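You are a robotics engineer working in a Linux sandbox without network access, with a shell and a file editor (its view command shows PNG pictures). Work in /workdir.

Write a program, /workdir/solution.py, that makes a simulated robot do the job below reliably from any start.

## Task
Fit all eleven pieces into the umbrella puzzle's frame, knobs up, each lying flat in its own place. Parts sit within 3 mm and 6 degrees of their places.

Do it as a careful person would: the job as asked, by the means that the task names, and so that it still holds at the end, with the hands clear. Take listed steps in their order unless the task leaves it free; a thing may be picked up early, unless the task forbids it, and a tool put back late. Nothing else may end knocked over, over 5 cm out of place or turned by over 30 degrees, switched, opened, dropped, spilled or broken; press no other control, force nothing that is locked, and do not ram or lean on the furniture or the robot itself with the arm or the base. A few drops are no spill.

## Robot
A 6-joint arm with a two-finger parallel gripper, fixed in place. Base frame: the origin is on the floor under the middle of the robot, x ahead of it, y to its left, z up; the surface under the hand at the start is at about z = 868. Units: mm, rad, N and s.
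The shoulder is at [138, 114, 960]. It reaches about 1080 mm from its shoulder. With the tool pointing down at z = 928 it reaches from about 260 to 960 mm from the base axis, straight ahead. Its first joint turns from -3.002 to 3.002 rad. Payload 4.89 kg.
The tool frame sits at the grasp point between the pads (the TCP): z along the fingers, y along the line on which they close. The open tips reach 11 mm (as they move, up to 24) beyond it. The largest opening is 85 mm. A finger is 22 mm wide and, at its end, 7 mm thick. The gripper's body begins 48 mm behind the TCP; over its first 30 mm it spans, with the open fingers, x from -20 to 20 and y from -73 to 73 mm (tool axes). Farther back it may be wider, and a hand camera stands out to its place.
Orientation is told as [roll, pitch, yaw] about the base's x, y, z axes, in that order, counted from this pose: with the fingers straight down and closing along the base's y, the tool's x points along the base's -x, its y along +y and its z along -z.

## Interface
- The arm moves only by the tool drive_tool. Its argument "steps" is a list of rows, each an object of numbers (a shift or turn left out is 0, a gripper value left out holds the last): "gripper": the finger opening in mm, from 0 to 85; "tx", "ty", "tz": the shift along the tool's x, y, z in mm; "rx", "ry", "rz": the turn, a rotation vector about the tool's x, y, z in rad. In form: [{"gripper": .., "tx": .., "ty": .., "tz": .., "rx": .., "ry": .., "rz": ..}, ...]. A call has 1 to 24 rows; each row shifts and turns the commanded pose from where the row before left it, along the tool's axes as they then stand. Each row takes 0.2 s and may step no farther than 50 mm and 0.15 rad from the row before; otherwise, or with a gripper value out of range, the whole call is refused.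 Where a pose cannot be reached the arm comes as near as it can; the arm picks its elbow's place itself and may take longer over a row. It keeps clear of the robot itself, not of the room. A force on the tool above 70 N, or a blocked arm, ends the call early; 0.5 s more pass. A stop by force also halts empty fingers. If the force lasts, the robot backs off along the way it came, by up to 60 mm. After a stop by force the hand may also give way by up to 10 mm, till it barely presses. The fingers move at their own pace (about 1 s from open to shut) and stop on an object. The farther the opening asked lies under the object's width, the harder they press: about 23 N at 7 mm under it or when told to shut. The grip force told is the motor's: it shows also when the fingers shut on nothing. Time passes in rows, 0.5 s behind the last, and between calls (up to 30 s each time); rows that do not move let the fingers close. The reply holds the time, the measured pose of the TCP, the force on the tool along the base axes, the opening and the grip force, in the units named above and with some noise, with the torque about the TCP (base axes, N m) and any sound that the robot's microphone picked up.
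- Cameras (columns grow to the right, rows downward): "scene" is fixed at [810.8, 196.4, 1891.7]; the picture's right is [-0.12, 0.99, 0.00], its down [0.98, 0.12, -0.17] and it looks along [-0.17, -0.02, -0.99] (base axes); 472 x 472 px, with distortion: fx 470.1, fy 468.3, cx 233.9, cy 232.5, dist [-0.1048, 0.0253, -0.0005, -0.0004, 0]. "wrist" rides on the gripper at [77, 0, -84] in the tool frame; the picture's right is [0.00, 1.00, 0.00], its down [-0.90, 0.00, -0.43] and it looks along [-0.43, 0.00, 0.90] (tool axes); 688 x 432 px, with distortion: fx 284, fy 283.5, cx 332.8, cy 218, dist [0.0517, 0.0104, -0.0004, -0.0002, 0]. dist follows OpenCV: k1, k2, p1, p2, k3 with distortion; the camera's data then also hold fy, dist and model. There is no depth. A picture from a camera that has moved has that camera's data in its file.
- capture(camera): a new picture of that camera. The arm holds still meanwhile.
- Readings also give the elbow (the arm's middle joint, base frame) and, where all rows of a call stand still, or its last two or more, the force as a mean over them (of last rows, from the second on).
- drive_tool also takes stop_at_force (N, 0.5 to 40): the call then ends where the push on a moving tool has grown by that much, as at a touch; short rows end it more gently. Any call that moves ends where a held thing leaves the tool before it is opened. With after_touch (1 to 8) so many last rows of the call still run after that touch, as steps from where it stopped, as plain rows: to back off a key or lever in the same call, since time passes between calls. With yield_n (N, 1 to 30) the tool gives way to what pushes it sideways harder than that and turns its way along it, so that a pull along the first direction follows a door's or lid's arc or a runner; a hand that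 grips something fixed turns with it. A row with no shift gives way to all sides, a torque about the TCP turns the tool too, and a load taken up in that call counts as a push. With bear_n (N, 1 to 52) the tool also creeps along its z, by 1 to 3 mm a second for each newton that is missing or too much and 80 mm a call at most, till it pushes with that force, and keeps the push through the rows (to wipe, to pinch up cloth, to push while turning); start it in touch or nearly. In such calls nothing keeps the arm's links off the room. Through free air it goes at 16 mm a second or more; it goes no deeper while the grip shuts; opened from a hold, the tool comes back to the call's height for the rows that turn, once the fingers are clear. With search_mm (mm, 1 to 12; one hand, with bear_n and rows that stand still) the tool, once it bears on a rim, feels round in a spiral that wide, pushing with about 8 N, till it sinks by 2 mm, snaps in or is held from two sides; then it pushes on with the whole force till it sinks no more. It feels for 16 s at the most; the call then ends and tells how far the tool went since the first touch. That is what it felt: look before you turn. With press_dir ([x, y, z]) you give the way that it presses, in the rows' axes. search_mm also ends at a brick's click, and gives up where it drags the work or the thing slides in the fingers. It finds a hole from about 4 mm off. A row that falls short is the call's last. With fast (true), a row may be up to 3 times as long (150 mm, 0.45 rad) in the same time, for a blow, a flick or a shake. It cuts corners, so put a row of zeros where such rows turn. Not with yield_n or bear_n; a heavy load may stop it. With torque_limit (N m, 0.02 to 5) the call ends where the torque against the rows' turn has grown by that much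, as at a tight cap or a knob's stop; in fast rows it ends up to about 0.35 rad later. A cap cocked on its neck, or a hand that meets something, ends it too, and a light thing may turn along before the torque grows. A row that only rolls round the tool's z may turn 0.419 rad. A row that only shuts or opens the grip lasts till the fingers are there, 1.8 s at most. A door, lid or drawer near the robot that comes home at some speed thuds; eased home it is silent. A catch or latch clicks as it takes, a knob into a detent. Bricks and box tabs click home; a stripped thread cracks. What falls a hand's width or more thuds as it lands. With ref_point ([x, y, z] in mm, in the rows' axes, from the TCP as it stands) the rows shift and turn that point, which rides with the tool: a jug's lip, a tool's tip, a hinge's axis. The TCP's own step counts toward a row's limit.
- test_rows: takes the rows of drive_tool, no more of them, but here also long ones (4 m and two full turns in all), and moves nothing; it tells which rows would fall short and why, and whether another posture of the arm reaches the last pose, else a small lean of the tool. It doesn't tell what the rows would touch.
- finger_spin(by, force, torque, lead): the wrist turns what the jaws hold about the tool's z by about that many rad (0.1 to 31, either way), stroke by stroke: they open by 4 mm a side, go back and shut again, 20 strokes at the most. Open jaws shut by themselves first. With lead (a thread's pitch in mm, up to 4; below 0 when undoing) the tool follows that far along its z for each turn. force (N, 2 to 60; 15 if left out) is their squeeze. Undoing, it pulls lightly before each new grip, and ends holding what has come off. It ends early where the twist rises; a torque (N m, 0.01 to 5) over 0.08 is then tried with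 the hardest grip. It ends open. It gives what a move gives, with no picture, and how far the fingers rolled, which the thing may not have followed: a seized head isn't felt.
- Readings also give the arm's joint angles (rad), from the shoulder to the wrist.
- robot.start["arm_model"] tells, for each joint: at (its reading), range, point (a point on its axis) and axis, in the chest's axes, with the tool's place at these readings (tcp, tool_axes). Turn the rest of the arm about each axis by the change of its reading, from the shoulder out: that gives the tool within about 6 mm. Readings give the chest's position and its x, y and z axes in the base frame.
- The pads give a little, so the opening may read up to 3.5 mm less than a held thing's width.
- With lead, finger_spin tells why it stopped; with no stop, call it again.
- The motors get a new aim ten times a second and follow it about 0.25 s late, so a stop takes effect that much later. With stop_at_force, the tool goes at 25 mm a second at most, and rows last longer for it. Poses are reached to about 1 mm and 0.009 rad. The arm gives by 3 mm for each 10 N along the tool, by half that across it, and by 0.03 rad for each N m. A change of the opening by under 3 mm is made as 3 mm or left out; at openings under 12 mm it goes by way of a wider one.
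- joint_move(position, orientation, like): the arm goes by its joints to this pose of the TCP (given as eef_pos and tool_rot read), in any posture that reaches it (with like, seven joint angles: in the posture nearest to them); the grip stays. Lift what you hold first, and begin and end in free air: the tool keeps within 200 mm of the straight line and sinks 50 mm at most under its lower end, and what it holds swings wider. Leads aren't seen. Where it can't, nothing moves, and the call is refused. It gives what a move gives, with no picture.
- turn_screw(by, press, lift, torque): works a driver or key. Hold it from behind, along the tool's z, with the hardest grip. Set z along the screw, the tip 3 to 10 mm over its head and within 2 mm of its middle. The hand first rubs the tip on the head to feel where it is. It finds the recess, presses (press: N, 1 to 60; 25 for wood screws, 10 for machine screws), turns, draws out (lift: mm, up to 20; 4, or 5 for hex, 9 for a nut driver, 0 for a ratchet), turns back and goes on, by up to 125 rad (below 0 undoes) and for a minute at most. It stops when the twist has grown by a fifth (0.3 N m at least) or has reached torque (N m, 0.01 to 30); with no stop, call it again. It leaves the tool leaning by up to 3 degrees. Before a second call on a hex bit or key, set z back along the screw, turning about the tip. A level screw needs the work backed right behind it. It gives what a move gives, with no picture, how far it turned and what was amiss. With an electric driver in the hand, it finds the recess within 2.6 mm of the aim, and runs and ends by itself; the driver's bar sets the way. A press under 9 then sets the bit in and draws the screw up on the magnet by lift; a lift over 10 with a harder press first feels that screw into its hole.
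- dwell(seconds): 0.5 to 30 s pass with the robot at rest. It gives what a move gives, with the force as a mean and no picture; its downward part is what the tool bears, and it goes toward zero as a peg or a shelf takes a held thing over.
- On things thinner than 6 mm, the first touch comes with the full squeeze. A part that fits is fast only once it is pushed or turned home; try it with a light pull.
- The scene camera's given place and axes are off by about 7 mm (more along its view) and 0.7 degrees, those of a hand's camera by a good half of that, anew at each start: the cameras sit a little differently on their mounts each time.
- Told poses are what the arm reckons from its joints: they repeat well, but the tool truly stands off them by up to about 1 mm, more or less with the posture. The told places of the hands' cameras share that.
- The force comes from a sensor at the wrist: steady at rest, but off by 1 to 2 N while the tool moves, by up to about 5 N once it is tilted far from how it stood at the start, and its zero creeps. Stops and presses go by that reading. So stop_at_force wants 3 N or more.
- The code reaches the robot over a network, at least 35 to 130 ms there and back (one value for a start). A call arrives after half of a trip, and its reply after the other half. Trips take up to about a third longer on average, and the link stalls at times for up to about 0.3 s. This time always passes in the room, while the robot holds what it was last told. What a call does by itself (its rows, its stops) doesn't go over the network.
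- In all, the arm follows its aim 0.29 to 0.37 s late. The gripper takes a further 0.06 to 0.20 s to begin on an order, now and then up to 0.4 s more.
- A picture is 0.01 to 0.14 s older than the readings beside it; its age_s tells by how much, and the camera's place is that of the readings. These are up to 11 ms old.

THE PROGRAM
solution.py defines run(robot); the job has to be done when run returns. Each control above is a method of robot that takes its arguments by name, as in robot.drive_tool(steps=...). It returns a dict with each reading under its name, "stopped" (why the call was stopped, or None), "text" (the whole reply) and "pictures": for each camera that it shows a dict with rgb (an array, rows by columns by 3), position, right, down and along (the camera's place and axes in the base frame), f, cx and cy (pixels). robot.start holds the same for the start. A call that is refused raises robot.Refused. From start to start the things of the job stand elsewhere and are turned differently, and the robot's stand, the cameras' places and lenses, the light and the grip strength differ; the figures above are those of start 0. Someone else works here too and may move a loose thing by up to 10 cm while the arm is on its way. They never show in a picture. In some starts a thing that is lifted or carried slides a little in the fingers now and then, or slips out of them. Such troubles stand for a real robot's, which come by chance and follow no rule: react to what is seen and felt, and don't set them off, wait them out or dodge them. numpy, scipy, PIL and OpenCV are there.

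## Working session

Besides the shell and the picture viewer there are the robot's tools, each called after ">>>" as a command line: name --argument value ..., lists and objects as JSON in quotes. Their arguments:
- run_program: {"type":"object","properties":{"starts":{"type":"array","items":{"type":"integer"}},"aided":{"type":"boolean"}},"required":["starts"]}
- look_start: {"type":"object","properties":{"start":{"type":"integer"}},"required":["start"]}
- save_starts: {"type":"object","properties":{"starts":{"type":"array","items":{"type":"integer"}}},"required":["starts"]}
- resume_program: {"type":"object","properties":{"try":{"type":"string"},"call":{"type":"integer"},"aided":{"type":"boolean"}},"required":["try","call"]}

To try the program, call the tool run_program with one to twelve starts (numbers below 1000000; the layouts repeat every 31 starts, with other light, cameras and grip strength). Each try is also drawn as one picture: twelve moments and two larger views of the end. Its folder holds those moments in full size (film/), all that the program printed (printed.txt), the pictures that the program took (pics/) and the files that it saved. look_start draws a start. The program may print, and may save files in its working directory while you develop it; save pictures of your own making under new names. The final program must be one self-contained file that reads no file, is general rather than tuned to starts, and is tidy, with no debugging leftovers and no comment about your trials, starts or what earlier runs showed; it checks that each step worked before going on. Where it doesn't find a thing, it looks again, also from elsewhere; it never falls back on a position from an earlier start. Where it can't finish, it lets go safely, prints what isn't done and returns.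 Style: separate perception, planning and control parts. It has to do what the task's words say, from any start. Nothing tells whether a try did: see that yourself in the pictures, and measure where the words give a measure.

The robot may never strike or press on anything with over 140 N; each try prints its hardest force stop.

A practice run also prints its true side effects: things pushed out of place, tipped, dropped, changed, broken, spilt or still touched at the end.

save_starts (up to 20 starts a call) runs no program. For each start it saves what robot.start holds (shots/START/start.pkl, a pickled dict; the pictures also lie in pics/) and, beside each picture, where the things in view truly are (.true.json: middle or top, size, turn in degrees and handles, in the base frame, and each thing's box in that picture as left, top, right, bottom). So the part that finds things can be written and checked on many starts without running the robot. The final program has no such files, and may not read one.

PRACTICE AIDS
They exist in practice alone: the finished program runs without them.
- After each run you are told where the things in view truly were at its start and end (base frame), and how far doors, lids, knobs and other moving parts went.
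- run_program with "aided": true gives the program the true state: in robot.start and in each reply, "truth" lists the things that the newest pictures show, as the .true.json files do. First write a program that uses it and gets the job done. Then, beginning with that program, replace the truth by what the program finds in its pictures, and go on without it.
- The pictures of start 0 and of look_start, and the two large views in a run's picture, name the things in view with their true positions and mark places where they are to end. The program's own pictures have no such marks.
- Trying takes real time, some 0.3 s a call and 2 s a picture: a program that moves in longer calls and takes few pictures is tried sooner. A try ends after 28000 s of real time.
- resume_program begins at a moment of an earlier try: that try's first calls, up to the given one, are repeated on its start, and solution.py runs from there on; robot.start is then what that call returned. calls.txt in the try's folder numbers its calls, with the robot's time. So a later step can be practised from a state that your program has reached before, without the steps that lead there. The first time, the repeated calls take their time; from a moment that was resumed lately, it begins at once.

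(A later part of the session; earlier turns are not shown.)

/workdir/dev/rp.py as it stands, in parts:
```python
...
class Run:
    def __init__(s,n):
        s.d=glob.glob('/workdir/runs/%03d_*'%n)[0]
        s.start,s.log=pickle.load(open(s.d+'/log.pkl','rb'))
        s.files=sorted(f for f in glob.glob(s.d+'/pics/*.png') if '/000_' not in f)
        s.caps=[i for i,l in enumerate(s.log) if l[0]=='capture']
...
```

```bash
cd /workdir/dev; sed -i "s|def __init__(s,n):|def __init__(s,n,st=None):|; s|s.d=glob.glob('/workdir/runs/%03d_\*'%n)\[0\]|s.d=glob.glob('/workdir/runs/%03d_%s'%(n,'*' if st is None else 'start%d'%st))[0]|" rp.py; cd ../runs; wc -l 011*/trace.txt; grep -v "fitframe\|  fit \|  trim\|  find" 011_start6/trace.txt | cut -c1-150
```

```text
  1270 011_start16/trace.txt
   398 011_start6/trace.txt
  1175 011_start7/trace.txt
  2843 total
  3 WALL (1052.6 76.4 868.0 y0.7 t0.0)
  7 BOX (774.4 -476.2 1112.5 y93.1 t0.1) 0.67 0.99
 19 CAL 5 [-1.38 3.45 0.10 -0.27 0.10 0.10] (719.0 78.0 883.3 y-90.1 t0.0) 0.09
 19 WALL (1046.0 79.2 868.3 y0.2 t0.0)
 19 BOX (772.6 -471.7 1109.2 y93.0 t0.1) 0.67 0.98
 31 PICK red panel [2.53 0.42] t 67.2
 36   hold [-5.51 0.07 29.89] w 12.0
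 36   seat [-0.03 -0.02 0.00 0.00 0.00 0.04] play 0.50
 44   FEEL True [0.29 -0.02 0.26 -0.16 0.27 -0.02] [-0.5, -1.5, 0.7]
 50   LOCATE red panel 0.87 0.97 [0.69 -0.46 -1.42 0.63 0.77 0.57] (760.9 160.9 881.5 y-89.6 t1.0)
 50   SEATED red panel [0.42 -0.87 0.00 0.00 0.00 0.37]
 50 PICK orange panel [2.88 0.35] t 98.4
 56   hold [-4.53 0.08 28.94] w 11.5
 56   seat [0.15 -0.29 0.00 0.00 0.00 0.09] play 0.20
 64   FEEL True [0.07 -0.77 -0.02 -0.36 0.55 -0.17] [-0.3, -0.9, 1.0]
 70   LOCATE orange panel 0.99 1.00 [0.16 -0.74 -0.34 0.57 2.52 -0.02] (758.3 137.0 882.6 y-90.1 t2.6)
 70   SEATED orange panel [0.05 -0.87 0.00 0.00 0.00 -0.01]
 70 PICK yellow panel [-0.26 0.42] t 132.9
 76   hold [-5.78 0.09 29.69] w 11.5
 76   seat [0.05 -0.07 0.00 0.00 0.00 -0.11] play 0.40
 92   FEEL True [-0.30 -0.32 5.54 -0.34 1.08 -0.03] [-0.2, 1.1, 0.6]
 97   FEEL True [-0.20 0.01 0.25 -0.16 0.44 -0.02] [0.7, 0.8, 1.2]
103   LOCATE yellow panel 0.90 1.00 [-0.08 0.19 0.20 2.69 -4.83 -0.22] (757.3 110.1 883.6 y-90.3 t5.5)
103 SETBACK it does not lie flat in its seat
103 PICK yellow panel [0.00 0.42] t 180.0
106 SETBACK it is not where it was
106 SEARCH yellow panel
112   LOCATE yellow panel 0.90 1.00 [0.01 -0.73 1.98 1.78 -1.12 -0.00] (756.5 110.1 882.2 y-90.0 t2.1)
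112 PICK yellow panel [-0.17 0.35] t 190.7
117   hold [-4.65 0.06 29.48] w 11.5
117   seat [0.05 -0.07 0.00 0.00 0.00 -0.11] play 0.40
134   FEEL True [0.33 -0.25 -0.45 0.18 0.78 0.12] [0.2, 0.2, 1.5]
140   LOCATE yellow panel 0.90 1.00 [0.53 0.54 -0.88 -1.32 -0.01 0.51] (757.7 109.6 882.4 y-89.6 t1.3)
140   SEATED yellow panel [0.53 0.50 0.00 0.00 0.00 0.46]
140 PICK green panel [-3.05 0.35] t 225.0
146   hold [-4.21 0.05 29.62] w 12.0
146   seat [0.25 -0.11 0.00 0.00 0.00 0.10] play 0.20
163   FEEL True [-0.32 0.17 0.29 -0.43 0.61 0.10] [-0.2, 0.0, 0.5]
169   LOCATE green panel 0.89 1.00 [-0.29 -0.37 2.47 -1.26 -1.33 0.34] (758.3 83.5 885.2 y-89.7 t1.8)
169 SETBACK it does not lie flat in its seat
169 PICK green panel [0.09 0.35] t 265.6
176   hold [-5.19 0.59 29.00] w 12.0
176   seat [0.25 -0.11 0.00 0.00 0.00 0.10] play 0.20
186   FEEL True [0.41 0.62 1.81 0.26 -0.43 -0.04] [0.6, 0.0, 0.7]
192   LOCATE green panel 0.90 1.00 [0.84 -0.57 0.13 0.00 -0.72 -0.97] (758.4 82.5 883.4 y-91.1 t0.7)
192   SEATED green panel [0.86 -0.63 0.00 0.00 0.00 -1.02]
192 PICK purple panel [0.26 0.42] t 299.8
198   hold [-6.35 0.26 28.77] w 11.5
198   seat [0.37 -0.18 0.00 0.00 0.00 -0.36] play 0.20
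208   FEEL True [0.36 0.24 -0.30 0.39 -0.26 -0.56] [0.0, 0.1, 0.5]
214   LOCATE purple panel 0.90 0.95 [0.76 0.02 0.66 -0.46 -0.77 -0.53] (761.4 58.1 883.9 y-90.6 t0.8)
214   SEATED purple panel [0.86 -0.15 0.00 0.00 0.00 -0.62]
214 PICK handle [-0.52 0.42] t 332.8
220   hold [-6.17 0.00 29.64] w 12.0
220   seat [-0.00 0.00 0.00 0.00 0.00 -0.00] play 0.57
228   FEEL True [-0.39 0.30 0.14 0.38 -0.45 0.13] [0.6, 1.6, 0.9]
234   LOCATE handle 0.89 0.94 [-0.88 0.24 -0.38 0.42 0.56 -0.09] (677.0 110.6 882.9 y-90.1 t0.7)
234   SEATED handle [-0.84 0.40 0.00 0.00 0.00 -0.08]
234 PICK white cloud [2.79 0.42] t 365.2
240   hold [-5.97 0.16 29.19] w 11.5
240   seat [-0.03 -0.00 0.00 0.00 0.00 -0.01] play 0.52
250   FEEL True [0.13 0.55 -0.22 0.51 -0.58 0.03] [-0.6, -1.2, 0.6]
256   LOCATE white cloud 0.99 1.00 [0.25 0.17 -0.48 1.22 -0.40 -0.15] (662.5 40.3 882.6 y-90.3 t1.2)
256   SEATED white cloud [0.28 0.57 0.00 0.00 0.00 -0.45]
256 PICK grey cloud [-2.53 0.56] t 400.4
262   hold [-8.08 0.11 29.14] w 12.0
262   seat [0.11 0.03 0.00 0.00 0.00 -0.25] play 0.34
270   FEEL True [0.22 -0.70 0.44 -0.93 -0.21 -0.57] [0.2, 1.1, 0.7]
276   LOCATE grey cloud 0.89 1.00 [-0.80 -0.51 0.57 0.79 -2.46 -0.21] (660.6 -0.4 883.7 y-90.3 t2.6)
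276   SEATED grey cloud [-0.76 -0.57 0.00 0.00 0.00 -0.54]
276 PICK large raindrop [3.05 0.35] t 431.7
282   hold [-4.40 0.19 28.89] w 12.0
282   seat [-0.00 -0.00 0.00 0.00 0.00 -0.00] play 0.57
290   FEEL True [0.13 0.10 0.26 -0.23 0.34 -0.02] [-0.3, -0.4, 0.8]
296   LOCATE large raindrop 0.84 1.00 [0.85 -0.22 -0.64 1.45 -0.10 0.29] (764.2 -10.4 882.2 y-89.8 t1.4)
296   SEATED large raindrop [0.86 -0.12 0.00 0.00 0.00 0.24]
296 PICK medium raindrop [2.71 0.35] t 464.8
303   hold [-4.56 -0.00 28.74] w 12.0
303   seat [-0.00 0.00 0.00 0.00 0.00 -0.00] play 0.57
321   FEEL True [-0.86 0.02 -0.09 -0.31 -0.58 -0.02] [-0.5, -1.2, 0.3]
327   LOCATE medium raindrop 0.75 0.93 [0.09 -0.86 -0.08 0.41 -0.20 0.43] (712.2 4.2 883.0 y-89.7 t0.5)
327   SEATED medium raindrop [0.05 -0.84 0.00 0.00 0.00 0.34]
327 PICK small raindrop [1.22 0.21] t 514.1
334   hold [-2.25 0.27 28.61] w 11.5
334   seat [-0.00 0.00 0.00 0.00 0.00 -0.02] play 0.56
344   FEEL True [0.14 -0.58 0.19 0.43 0.13 0.35] [0.4, -0.9, 0.4]
350   LOCATE small raindrop 0.90 0.86 [0.45 -0.73 0.64 -0.08 5.82 -1.10] (688.0 164.4 883.6 y-91.2 t5.9)
350   SEATED small raindrop [0.48 -0.66 0.00 0.00 0.00 -0.89]
356   LOCATE red panel 0.92 0.86 [1.61 -1.19 1.48 2.77 -0.35 -1.38] (760.1 159.8 884.7 y-91.5 t2.8)
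360   LOCATE red panel 0.87 0.94 [1.09 -0.44 0.08 0.24 1.15 -0.09] (760.9 160.3 883.3 y-90.2 t1.2)
360   SEATED red panel [1.04 -0.53 0.00 0.00 0.00 -0.29]
360   LOCATE orange panel 1.00 0.88 [-0.22 -0.92 -0.04 -0.60 -1.75 0.30] (758.0 137.4 883.2 y-89.8 t1.8)
360   SEATED orange panel [-0.20 -1.01 0.00 0.00 0.00 0.22]
360   LOCATE yellow panel 0.91 0.94 [0.43 -0.11 0.13 -1.92 -2.49 1.26] (756.7 110.0 883.4 y-88.8 t3.1)
360   SEATED yellow panel [0.46 -0.90 0.00 0.00 0.00 0.57]
360   LOCATE green panel 0.86 0.97 [0.87 -0.83 0.04 0.31 -0.99 -1.21] (758.0 82.7 883.3 y-91.3 t1.0)
360   SEATED green panel [0.89 -0.83 0.00 0.00 0.00 -1.26]
360   LOCATE purple panel 0.82 0.98 [1.08 -0.54 0.22 0.71 -0.14 -0.89] (760.6 58.3 883.5 y-91.0 t0.7)
360   SEATED purple panel [1.14 -0.49 0.00 0.00 0.00 -1.13]
360   LOCATE handle 0.89 0.90 [-0.98 0.62 -0.41 -0.01 -0.11 -0.01] (677.2 111.2 882.8 y-90.1 t0.1)
360   SEATED handle [-0.83 0.65 0.00 0.00 0.00 0.02]
360   LOCATE white cloud 0.84 1.00 [0.02 0.69 -1.28 -1.52 -1.38 -0.53] (663.0 40.6 882.0 y-90.6 t2.1)
364   LOCATE white cloud 0.97 1.00 [0.56 0.27 -0.66 0.58 0.96 -0.44] (662.5 40.1 882.6 y-90.5 t1.1)
364   SEATED white cloud [0.44 0.54 0.00 0.00 0.00 -0.55]
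364   LOCATE grey cloud 0.77 0.96 [-0.87 -0.74 1.84 5.84 -3.86 -0.56] (660.2 -0.4 885.1 y-90.7 t7.0)
368   LOCATE grey cloud 0.89 1.00 [-0.83 -0.55 0.43 0.40 -1.89 -0.31] (660.4 -0.4 883.7 y-90.4 t1.9)
368   SEATED grey cloud [-0.81 -0.64 0.00 0.00 0.00 -0.53]
368   LOCATE large raindrop 0.75 0.71 [1.15 2.45 -2.74 5.63 2.14 1.27] (766.8 -10.2 880.5 y-88.8 t6.0)
372   LOCATE large raindrop 0.88 0.95 [0.83 -0.02 -0.18 0.28 0.39 0.15] (764.3 -9.9 883.1 y-89.9 t0.5)
372   SEATED large raindrop [0.85 -0.08 0.00 0.00 0.00 0.18]
372   LOCATE medium raindrop 0.78 0.89 [-0.08 -1.03 1.99 11.38 -2.27 1.39] (711.8 4.7 885.2 y-88.7 t11.6)
376   LOCATE medium raindrop 0.79 0.93 [-0.03 -0.81 0.14 -0.31 -3.05 0.48] (712.0 4.6 883.4 y-89.6 t3.1)
376   SEATED medium raindrop [-0.07 -0.80 0.00 0.00 0.00 0.17]
376   LOCATE small raindrop 0.94 0.68 [0.79 -0.63 0.30 -0.15 -0.65 -0.75] (687.8 164.1 883.6 y-90.8 t0.7)
376   SEATED small raindrop [0.59 -0.59 0.00 0.00 0.00 -0.63]
377 END real 403 cpu 39
```

```bash
cd /workdir/runs; grep -v "fitframe\|  fit \|  trim\|  find\|  seat\|  hold" 011_start7/trace.txt | cut -c1-130 | awk '!/LOCATE/ || (++n<60)' | head -170
```

```text
  3 WALL (1194.4 166.7 868.0 y-0.3 t0.0)
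  7 BOX (917.4 -373.3 1106.3 y93.5 t0.9) 0.74 0.96
 19 CAL 5 [-6.93 2.11 0.94 -0.03 -0.09 0.39] (885.6 175.6 882.9 y-89.9 t0.0) 0.09
 19 WALL (1194.6 171.4 867.9 y-0.8 t0.0)
 19 BOX (922.9 -370.4 1105.2 y93.2 t0.7) 0.71 0.97
 31 PICK red panel [-2.18 0.42] t 67.6
 46   FEEL True [0.15 -0.01 0.13 -0.72 0.00 0.30] [0.4, -0.2, 0.6]
 52   LOCATE red panel 0.87 0.95 [0.79 0.71 1.26 -0.75 2.81 0.70] (928.6 257.6 884.2 y-89.2 t3.0)
 52 SETBACK it does not lie flat in its seat
 52 PICK red panel [-0.35 0.42] t 108.7
 65   FEEL True [0.34 -0.10 8.73 -0.19 0.01 0.22] [0.6, -0.1, 0.6]
 70   FEEL True [-0.12 0.23 2.67 0.27 0.17 0.07] [0.6, 0.1, 1.1]
 84   FEEL True [0.52 -0.76 8.75 -0.03 -0.44 -0.05] [0.4, 0.2, 0.3]
 94 SETBACK it has shifted in the fingers
 94 SETDOWN
 98   FEEL True [260.94 -185.99 -0.99 0.03 -0.23 -21.90] [0.4, -0.1, 0.9]
100 PICK red panel [-0.52 0.42] t 168.3
114   FEEL True [-0.13 -0.19 0.35 -0.73 0.92 0.05] [0.1, 0.1, 0.6]
120   LOCATE red panel 0.91 0.95 [-0.38 -0.14 2.08 -0.51 3.18 0.62] (929.1 258.4 884.8 y-89.6 t3.2)
120 SETBACK it does not lie flat in its seat
120 PICK red panel [-0.35 0.42] t 197.3
132   FEEL True [0.16 -0.33 2.82 -0.43 -0.23 -0.00] [0.2, 0.2, 1.0]
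137   FEEL True [-0.09 0.12 3.19 0.30 -0.45 -0.27] [-0.1, -0.1, 0.3]
142   FEEL True [0.61 -0.18 1.83 -0.34 1.12 -0.09] [0.1, 0.5, 0.9]
148   LOCATE red panel 0.91 1.00 [-0.04 0.82 0.20 0.50 1.62 -0.09] (930.0 258.3 883.0 y-90.2 t1.7)
148   SEATED red panel [-0.07 0.87 0.00 0.00 0.00 -0.25]
148 PICK orange panel [-2.09 0.77] t 234.8
154 SETDOWN
158   FEEL True [136.85 -183.13 -9.01 -0.08 0.43 57.76] [0.6, 0.2, 1.1]
160 PICK orange panel [-0.26 0.42] t 264.7
169 SETBACK it has shifted in the fingers
169 SETDOWN
172   FEEL True [136.86 -182.89 -8.79 0.04 -0.07 0.07] [0.1, 0.5, 0.4]
174 PICK orange panel [-0.26 0.42] t 293.9
183 SETBACK it has shifted in the fingers
183 SETDOWN
186   FEEL True [137.25 -182.24 -4.02 -0.27 -0.06 0.03] [0.4, 0.1, 0.8]
188 PICK orange panel [-0.26 0.42] t 318.7
197 SETBACK it has shifted in the fingers
197 SETDOWN
200   FEEL True [137.06 -182.83 -8.98 -0.33 -0.11 0.22] [0.8, 0.1, 0.5]
202 PICK orange panel [-0.26 0.42] t 345.7
211 SETBACK it has shifted in the fingers
211 SETDOWN
214   FEEL True [137.45 -182.73 -8.65 -0.22 0.24 0.15] [0.1, -0.1, 0.5]
216 PICK orange panel [-0.26 0.42] t 372.5
225 SETBACK it has shifted in the fingers
225 SETDOWN
228   FEEL True [136.39 -181.88 -9.03 -0.09 0.04 0.14] [-0.1, 0.1, 0.3]
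230 PICK yellow panel [-2.18 0.42] t 399.5
254   FEEL True [0.15 -0.33 0.05 0.61 -0.45 -0.26] [0.5, -0.4, 0.7]
260   LOCATE yellow panel 0.85 0.96 [-0.21 -0.47 -0.10 -0.27 -0.73 -0.08] (923.7 207.5 882.8 y-90.2 t0.7)
260   SEATED yellow panel [-0.19 -0.62 0.00 0.00 0.00 -0.10]
260 PICK green panel [-0.17 0.42] t 440.2
270 SETBACK it has shifted in the fingers
270 SETDOWN
273   FEEL True [3.08 -202.07 -4.22 -0.38 -0.16 3.69] [0.0, 0.5, 0.1]
275 PICK green panel [-0.09 0.42] t 472.8
287   FEEL True [-0.12 0.19 0.50 -0.09 -0.11 0.08] [0.4, 0.5, 0.2]
293   LOCATE green panel 0.90 0.96 [0.10 0.56 0.08 -1.50 4.23 0.91] (927.1 180.4 882.7 y-89.2 t4.5)
293   SEATED green panel [-0.06 0.57 0.00 0.00 0.00 1.13]
293 PICK purple panel [-0.09 0.35] t 500.2
307   FEEL True [-0.21 0.01 0.13 -0.11 0.08 0.07] [0.6, 0.6, 0.4]
313   LOCATE purple panel 0.94 0.97 [0.14 0.76 0.04 0.99 -1.26 0.55] (929.6 156.0 883.0 y-89.6 t1.6)
313   SEATED purple panel [0.11 0.89 0.00 0.00 0.00 0.65]
313 PICK handle [-2.27 0.49] t 537.5
337   FEEL True [-0.42 0.41 0.03 0.27 -1.02 -0.07] [0.9, 0.2, 0.7]
343   LOCATE handle 0.90 0.94 [-0.90 0.42 -0.11 -0.24 -0.39 -0.04] (844.1 208.3 882.9 y-90.2 t0.4)
343   SEATED handle [-0.85 0.50 0.00 0.00 0.00 -0.03]
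343 PICK white cloud [-0.79 0.42] t 581.5
356   FEEL True [0.01 0.21 -0.10 0.14 0.16 -0.20] [1.4, 0.8, 0.6]
362   LOCATE white cloud 0.99 1.00 [0.04 0.04 -0.72 1.05 -0.53 -0.25] (829.8 137.5 882.2 y-90.4 t1.2)
362   SEATED white cloud [0.21 0.15 0.00 0.00 0.00 -0.23]
362 PICK grey cloud [-0.17 0.49] t 615.4
387   FEEL True [-0.40 0.11 6.53 -0.59 0.46 -0.24] [0.0, 0.8, 0.0]
401   FEEL True [0.25 -0.40 6.25 -0.67 0.54 -0.36] [0.2, 0.7, 0.5]
415   FEEL True [0.67 -0.61 0.16 -0.24 0.75 -0.01] [0.4, 0.5, 0.1]
421   LOCATE grey cloud 0.84 1.00 [0.10 -0.94 1.33 3.75 -1.04 1.67] (827.8 95.5 884.2 y-88.4 t4.0)
421 SETBACK it does not lie flat in its seat
421 PICK grey cloud [-2.36 0.35] t 682.6
436   FEEL True [-0.05 0.26 3.06 -0.53 -0.60 0.03] [0.8, 0.4, 0.8]
439   FEEL True [-0.02 0.11 2.94 -0.54 -0.60 0.07] [0.7, 0.6, 0.5]
446   FEEL True [0.81 -0.24 2.94 -0.81 -0.13 -0.33] [0.9, 0.8, 0.5]
451   FEEL True [-0.00 -0.03 2.53 -0.05 0.71 -0.25] [0.9, 0.3, 0.8]
462   FEEL True [0.17 -0.23 2.50 -0.07 0.71 -0.25] [0.6, 0.3, 0.4]
463 SETBACK it does not go in
463 SETDOWN
467   FEEL True [-121.81 -102.90 -6.89 0.34 -0.02 -0.29] [0.6, 0.2, 0.6]
469 PICK grey cloud [-2.44 0.42] t 752.3
487   FEEL True [-0.07 0.29 0.41 0.42 0.31 0.13] [0.9, 0.7, 0.5]
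493   LOCATE grey cloud 0.78 1.00 [0.45 -0.00 2.66 -1.87 0.90 0.07] (828.1 95.5 885.5 y-90.1 t2.1)
493 SETBACK it does not lie flat in its seat
493 PICK grey cloud [-2.44 0.42] t 782.3
496 SETBACK it is not where it was
496 SEARCH grey cloud
502   LOCATE grey cloud 0.23 0.99 [1.93 -0.18 2.92 2.71 2.25 -6.27] (819.7 183.7 882.8 y-116.3 t3.5)
506   LOCATE grey cloud 0.32 1.00 [2.55 1.10 3.32 -0.65 -0.30 0.29] (880.5 274.4 883.2 y-179.7 t0.7)
513   LOCATE grey cloud 0.33 0.91 [14.66 80.94 -1.03 0.08 6.56 177.89] (537.7 -524.5 878.8 y-42.0 t4.2)
517   LOCATE grey cloud 0.33 0.87 [-79.47 -0.59 20.25 7.32 -11.89 27.38] (539.7 -371.3 900.1 y-12.5 t13.8)
523   LOCATE grey cloud 0.41 0.96 [-1.30 79.67 4.45 -2.96 7.58 12.34] (548.3 55.8 884.3 y142.4 t8.1)
527   LOCATE grey cloud 0.35 1.00 [11.07 -79.95 -6.96 3.31 -18.86 -82.33] (551.8 320.7 872.9 y-133.0 t17.5)
533   LOCATE grey cloud 0.41 0.97 [-28.72 -73.57 -5.58 8.60 -6.83 98.48] (558.8 76.2 874.3 y78.7 t9.7)
537   LOCATE grey cloud 0.42 0.94 [-60.36 -6.89 11.90 17.60 9.18 139.77] (548.1 -3.8 891.8 y140.8 t15.2)
543   LOCATE grey cloud 0.27 0.97 [-77.35 -1.70 -0.95 1.17 -4.79 -129.77] (895.3 229.5 878.9 y-89.8 t3.9)
547   LOCATE grey cloud 0.25 0.68 [-34.79 61.90 5.68 -12.17 0.03 -110.34] (918.2 118.6 885.6 y69.3 t10.4)
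553   LOCATE grey cloud 0.38 0.98 [-26.85 -74.98 0.77 -11.04 -6.15 158.02] (549.8 196.0 880.6 y128.4 t9.0)
557   LOCATE grey cloud 0.38 0.86 [25.44 -54.47 6.02 6.76 5.40 120.33] (875.5 274.8 885.9 y-179.5 t7.1)
563   LOCATE grey cloud 0.40 0.86 [-67.74 8.08 14.82 2.56 -7.37 -51.53] (539.4 5.6 894.7 y-51.6 t7.5)
567   LOCATE grey cloud 0.38 0.85 [16.21 72.41 1.63 -2.19 -7.15 36.50] (559.4 77.9 881.5 y-173.5 t7.4)
573   LOCATE grey cloud 0.38 1.00 [-57.08 60.15 -8.10 4.96 1.80 -103.14] (548.6 -297.0 871.8 y-13.2 t4.6)
577   LOCATE grey cloud 0.36 0.96 [-26.73 -76.82 -5.68 -16.07 -4.29 171.62] (544.7 -90.6 874.2 y142.4 t11.0)
583   LOCATE grey cloud 0.39 1.00 [-0.97 0.78 3.01 0.53 -0.07 -0.41] (811.6 81.2 882.9 y-90.4 t0.5)
587   LOCATE grey cloud 0.47 0.75 [-24.39 59.53 2.05 -5.13 -1.05 -60.42] (897.0 76.4 881.9 y-0.5 t5.0)
593   LOCATE grey cloud 0.31 0.92 [33.90 -53.77 6.52 8.36 6.45 133.81] (913.2 115.9 886.4 y-95.9 t8.3)
597   LOCATE grey cloud 0.00 0.00 False None
603   LOCATE grey cloud 0.30 0.92 [-73.64 -1.11 3.04 1.24 -0.85 99.97] (962.8 108.6 882.9 y-40.0 t1.3)
607   LOCATE grey cloud 0.16 0.94 [-42.90 -71.35 4.28 1.18 2.70 63.74] (845.0 182.6 884.2 y53.7 t2.8)
609 SETBACK no stance shows that place
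615   LOCATE grey cloud 0.34 1.00 [2.89 1.20 2.70 -0.51 -0.52 10.23] (880.4 274.5 882.6 y-179.8 t0.7)
619   LOCATE grey cloud 0.35 0.96 [54.66 -0.17 -1.63 1.20 20.55 -178.70] (880.6 275.0 878.2 y-179.9 t13.1)
619 SETBACK it is not to be seen
619 SEARCH grey cloud
625   LOCATE grey cloud 0.22 0.90 [-74.44 29.87 0.53 -1.47 -15.20 115.38] (883.6 235.0 880.4 y-4.1 t12.8)
629   LOCATE grey cloud 0.35 1.00 [2.67 0.91 2.85 -0.98 -0.33 0.19] (880.4 274.6 882.7 y-179.8 t1.0)
636   LOCATE grey cloud 0.38 0.86 [25.69 75.55 -4.64 -4.34 5.43 -9.86] (540.9 -524.5 875.2 y140.1 t6.9)
640   LOCATE grey cloud 0.33 0.89 [-28.30 -73.67 10.86 0.36 5.74 -12.01] (539.6 -464.1 890.7 y-42.0 t5.7)
646   LOCATE grey cloud 0.42 0.95 [35.67 49.85 1.64 11.21 -1.26 10.80] (547.3 103.3 881.5 y140.8 t11.3)
650   LOCATE grey cloud 0.38 1.00 [12.28 -77.25 -5.58 -0.18 -0.40 128.82] (552.2 321.5 874.3 y78.8 t0.4)
656   LOCATE grey cloud 0.41 0.98 [-52.77 -62.22 -4.62 -1.14 -9.54 150.75] (545.7 -49.1 875.2 y141.0 t7.1)
660   LOCATE grey cloud 0.38 0.96 [-14.80 -78.98 13.41 -8.22 -2.04 177.98] (548.8 74.6 893.3 y138.2 t5.4)
666   LOCATE grey cloud 0.26 0.95 [-77.04 -0.64 -4.34 14.15 15.31 -130.65] (894.9 230.5 875.5 y-91.8 t16.6)
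670   LOCATE grey cloud 0.25 0.69 [-34.79 61.95 6.12 -10.29 2.00 -111.08] (918.2 118.6 886.0 y68.7 t8.9)
676   LOCATE grey cloud 0.36 1.00 [-26.61 -75.86 4.26 22.67 5.15 157.57] (549.6 195.1 884.1 y129.0 t16.5)
680   LOCATE grey cloud 0.41 0.86 [25.39 -54.71 5.76 6.88 4.75 120.53] (875.6 274.7 885.6 y-179.3 t6.9)
686   LOCATE grey cloud 0.37 0.86 [-51.32 -55.39 -0.01 -3.28 1.61 -168.51] (555.8 -57.8 879.9 y-168.5 t2.5)
690   LOCATE grey cloud 0.35 0.85 [-12.58 55.32 22.19 -0.07 -0.71 38.39] (592.9 78.3 902.1 y-171.6 t0.7)
696   LOCATE grey cloud 0.40 0.92 [-52.76 58.96 3.16 -3.63 -0.69 48.81] (549.8 -295.2 883.0 y138.8 t3.6)
700   LOCATE grey cloud 0.37 0.96 [-26.47 -76.80 -4.35 -14.73 1.96 170.80] (547.4 -90.7 875.5 y141.4 t9.9)
706   LOCATE grey cloud 0.40 1.00 [-0.91 0.91 3.31 0.63 0.25 -0.37] (811.7 81.2 883.2 y-90.4 t0.7)
710   LOCATE grey cloud 0.43 0.78 [-23.37 57.39 2.28 -5.42 -1.06 -60.68] (896.9 76.2 882.1 y-0.7 t5.3)
716   LOCATE grey cloud 0.29 0.90 [25.24 -60.21 6.97 10.38 9.82 122.29] (913.2 115.3 886.8 y-97.2 t11.7)
720   LOCATE grey cloud 0.00 0.00 False None
726   LOCATE grey cloud 0.31 0.88 [-71.91 0.27 4.44 0.98 3.38 101.47] (962.4 108.9 884.3 y-38.5 t3.1)
730   LOCATE grey cloud 0.20 0.95 [-27.30 -78.95 7.40 -18.21 0.88 66.72] (844.5 183.0 887.3 y47.2 t17.2)
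732 SETBACK no stance shows that place
738   LOCATE grey cloud 0.33 1.00 [2.78 1.53 3.46 -0.68 -0.42 10.23] (880.5 274.2 883.3 y-179.8 t0.8)
742   LOCATE grey cloud 0.35 0.97 [52.31 -0.94 3.52 -2.85 -1.49 179.69] (880.8 274.3 883.4 y179.7 t2.0)
742 SETBACK it is not to be seen
742 PICK large raindrop [-2.88 0.49] t 1116.2
755   FEEL True [0.64 0.23 0.52 -0.36 0.52 0.33] [0.3, 0.3, 0.3]
761   LOCATE large raindrop 0.91 0.95 [0.28 1.25 0.19 0.91 -1.01 -0.29] (932.6 87.8 882.9 y-90.4 t1.3)
761   SEATED large raindrop [0.31 1.32 0.00 0.00 0.00 -0.04]
761 PICK medium raindrop [-1.66 0.70] t 1144.5
768 SETDOWN
772   FEEL True [-115.64 -154.36 -9.23 0.34 -0.10 40.10] [0.6, 0.8, 1.0]
774 PICK medium raindrop [2.79 0.28] t 1179.2
787   FEEL True [-0.22 0.03 0.23 -0.17 -0.11 -0.25] [0.9, 0.1, 0.5]
793   SEATED medium raindrop [-0.35 -0.74 0.00 0.00 0.00 -0.12]
793 PICK small raindrop [2.18 0.49] t 1213.7
799 SETDOWN
803   FEEL True [104.75 -111.14 -9.28 -0.08 -0.05 107.43] [0.8, 0.4, 0.9]
805 PICK small raindrop [-2.62 0.35] t 1242.3
821   FEEL True [0.35 -0.09 -0.42 0.31 -0.02 -0.27] [0.5, 0.3, 0.4]
827   SEATED small raindrop [0.19 1.10 0.00 0.00 0.00 -1.14]
833   SEATED red panel [-0.11 1.05 0.00 0.00 0.00 -0.59]
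833   SEATED yellow panel [-0.33 -0.82 0.00 0.00 0.00 -0.10]
833   SEATED green panel [-0.55 0.05 0.00 0.00 0.00 0.86]
837   SEATED purple panel [0.11 0.85 0.00 0.00 0.00 0.59]
837   SEATED handle [-1.07 0.58 0.00 0.00 0.00 -0.14]
841   SEATED white cloud [-0.17 0.25 0.00 0.00 0.00 -0.63]
```

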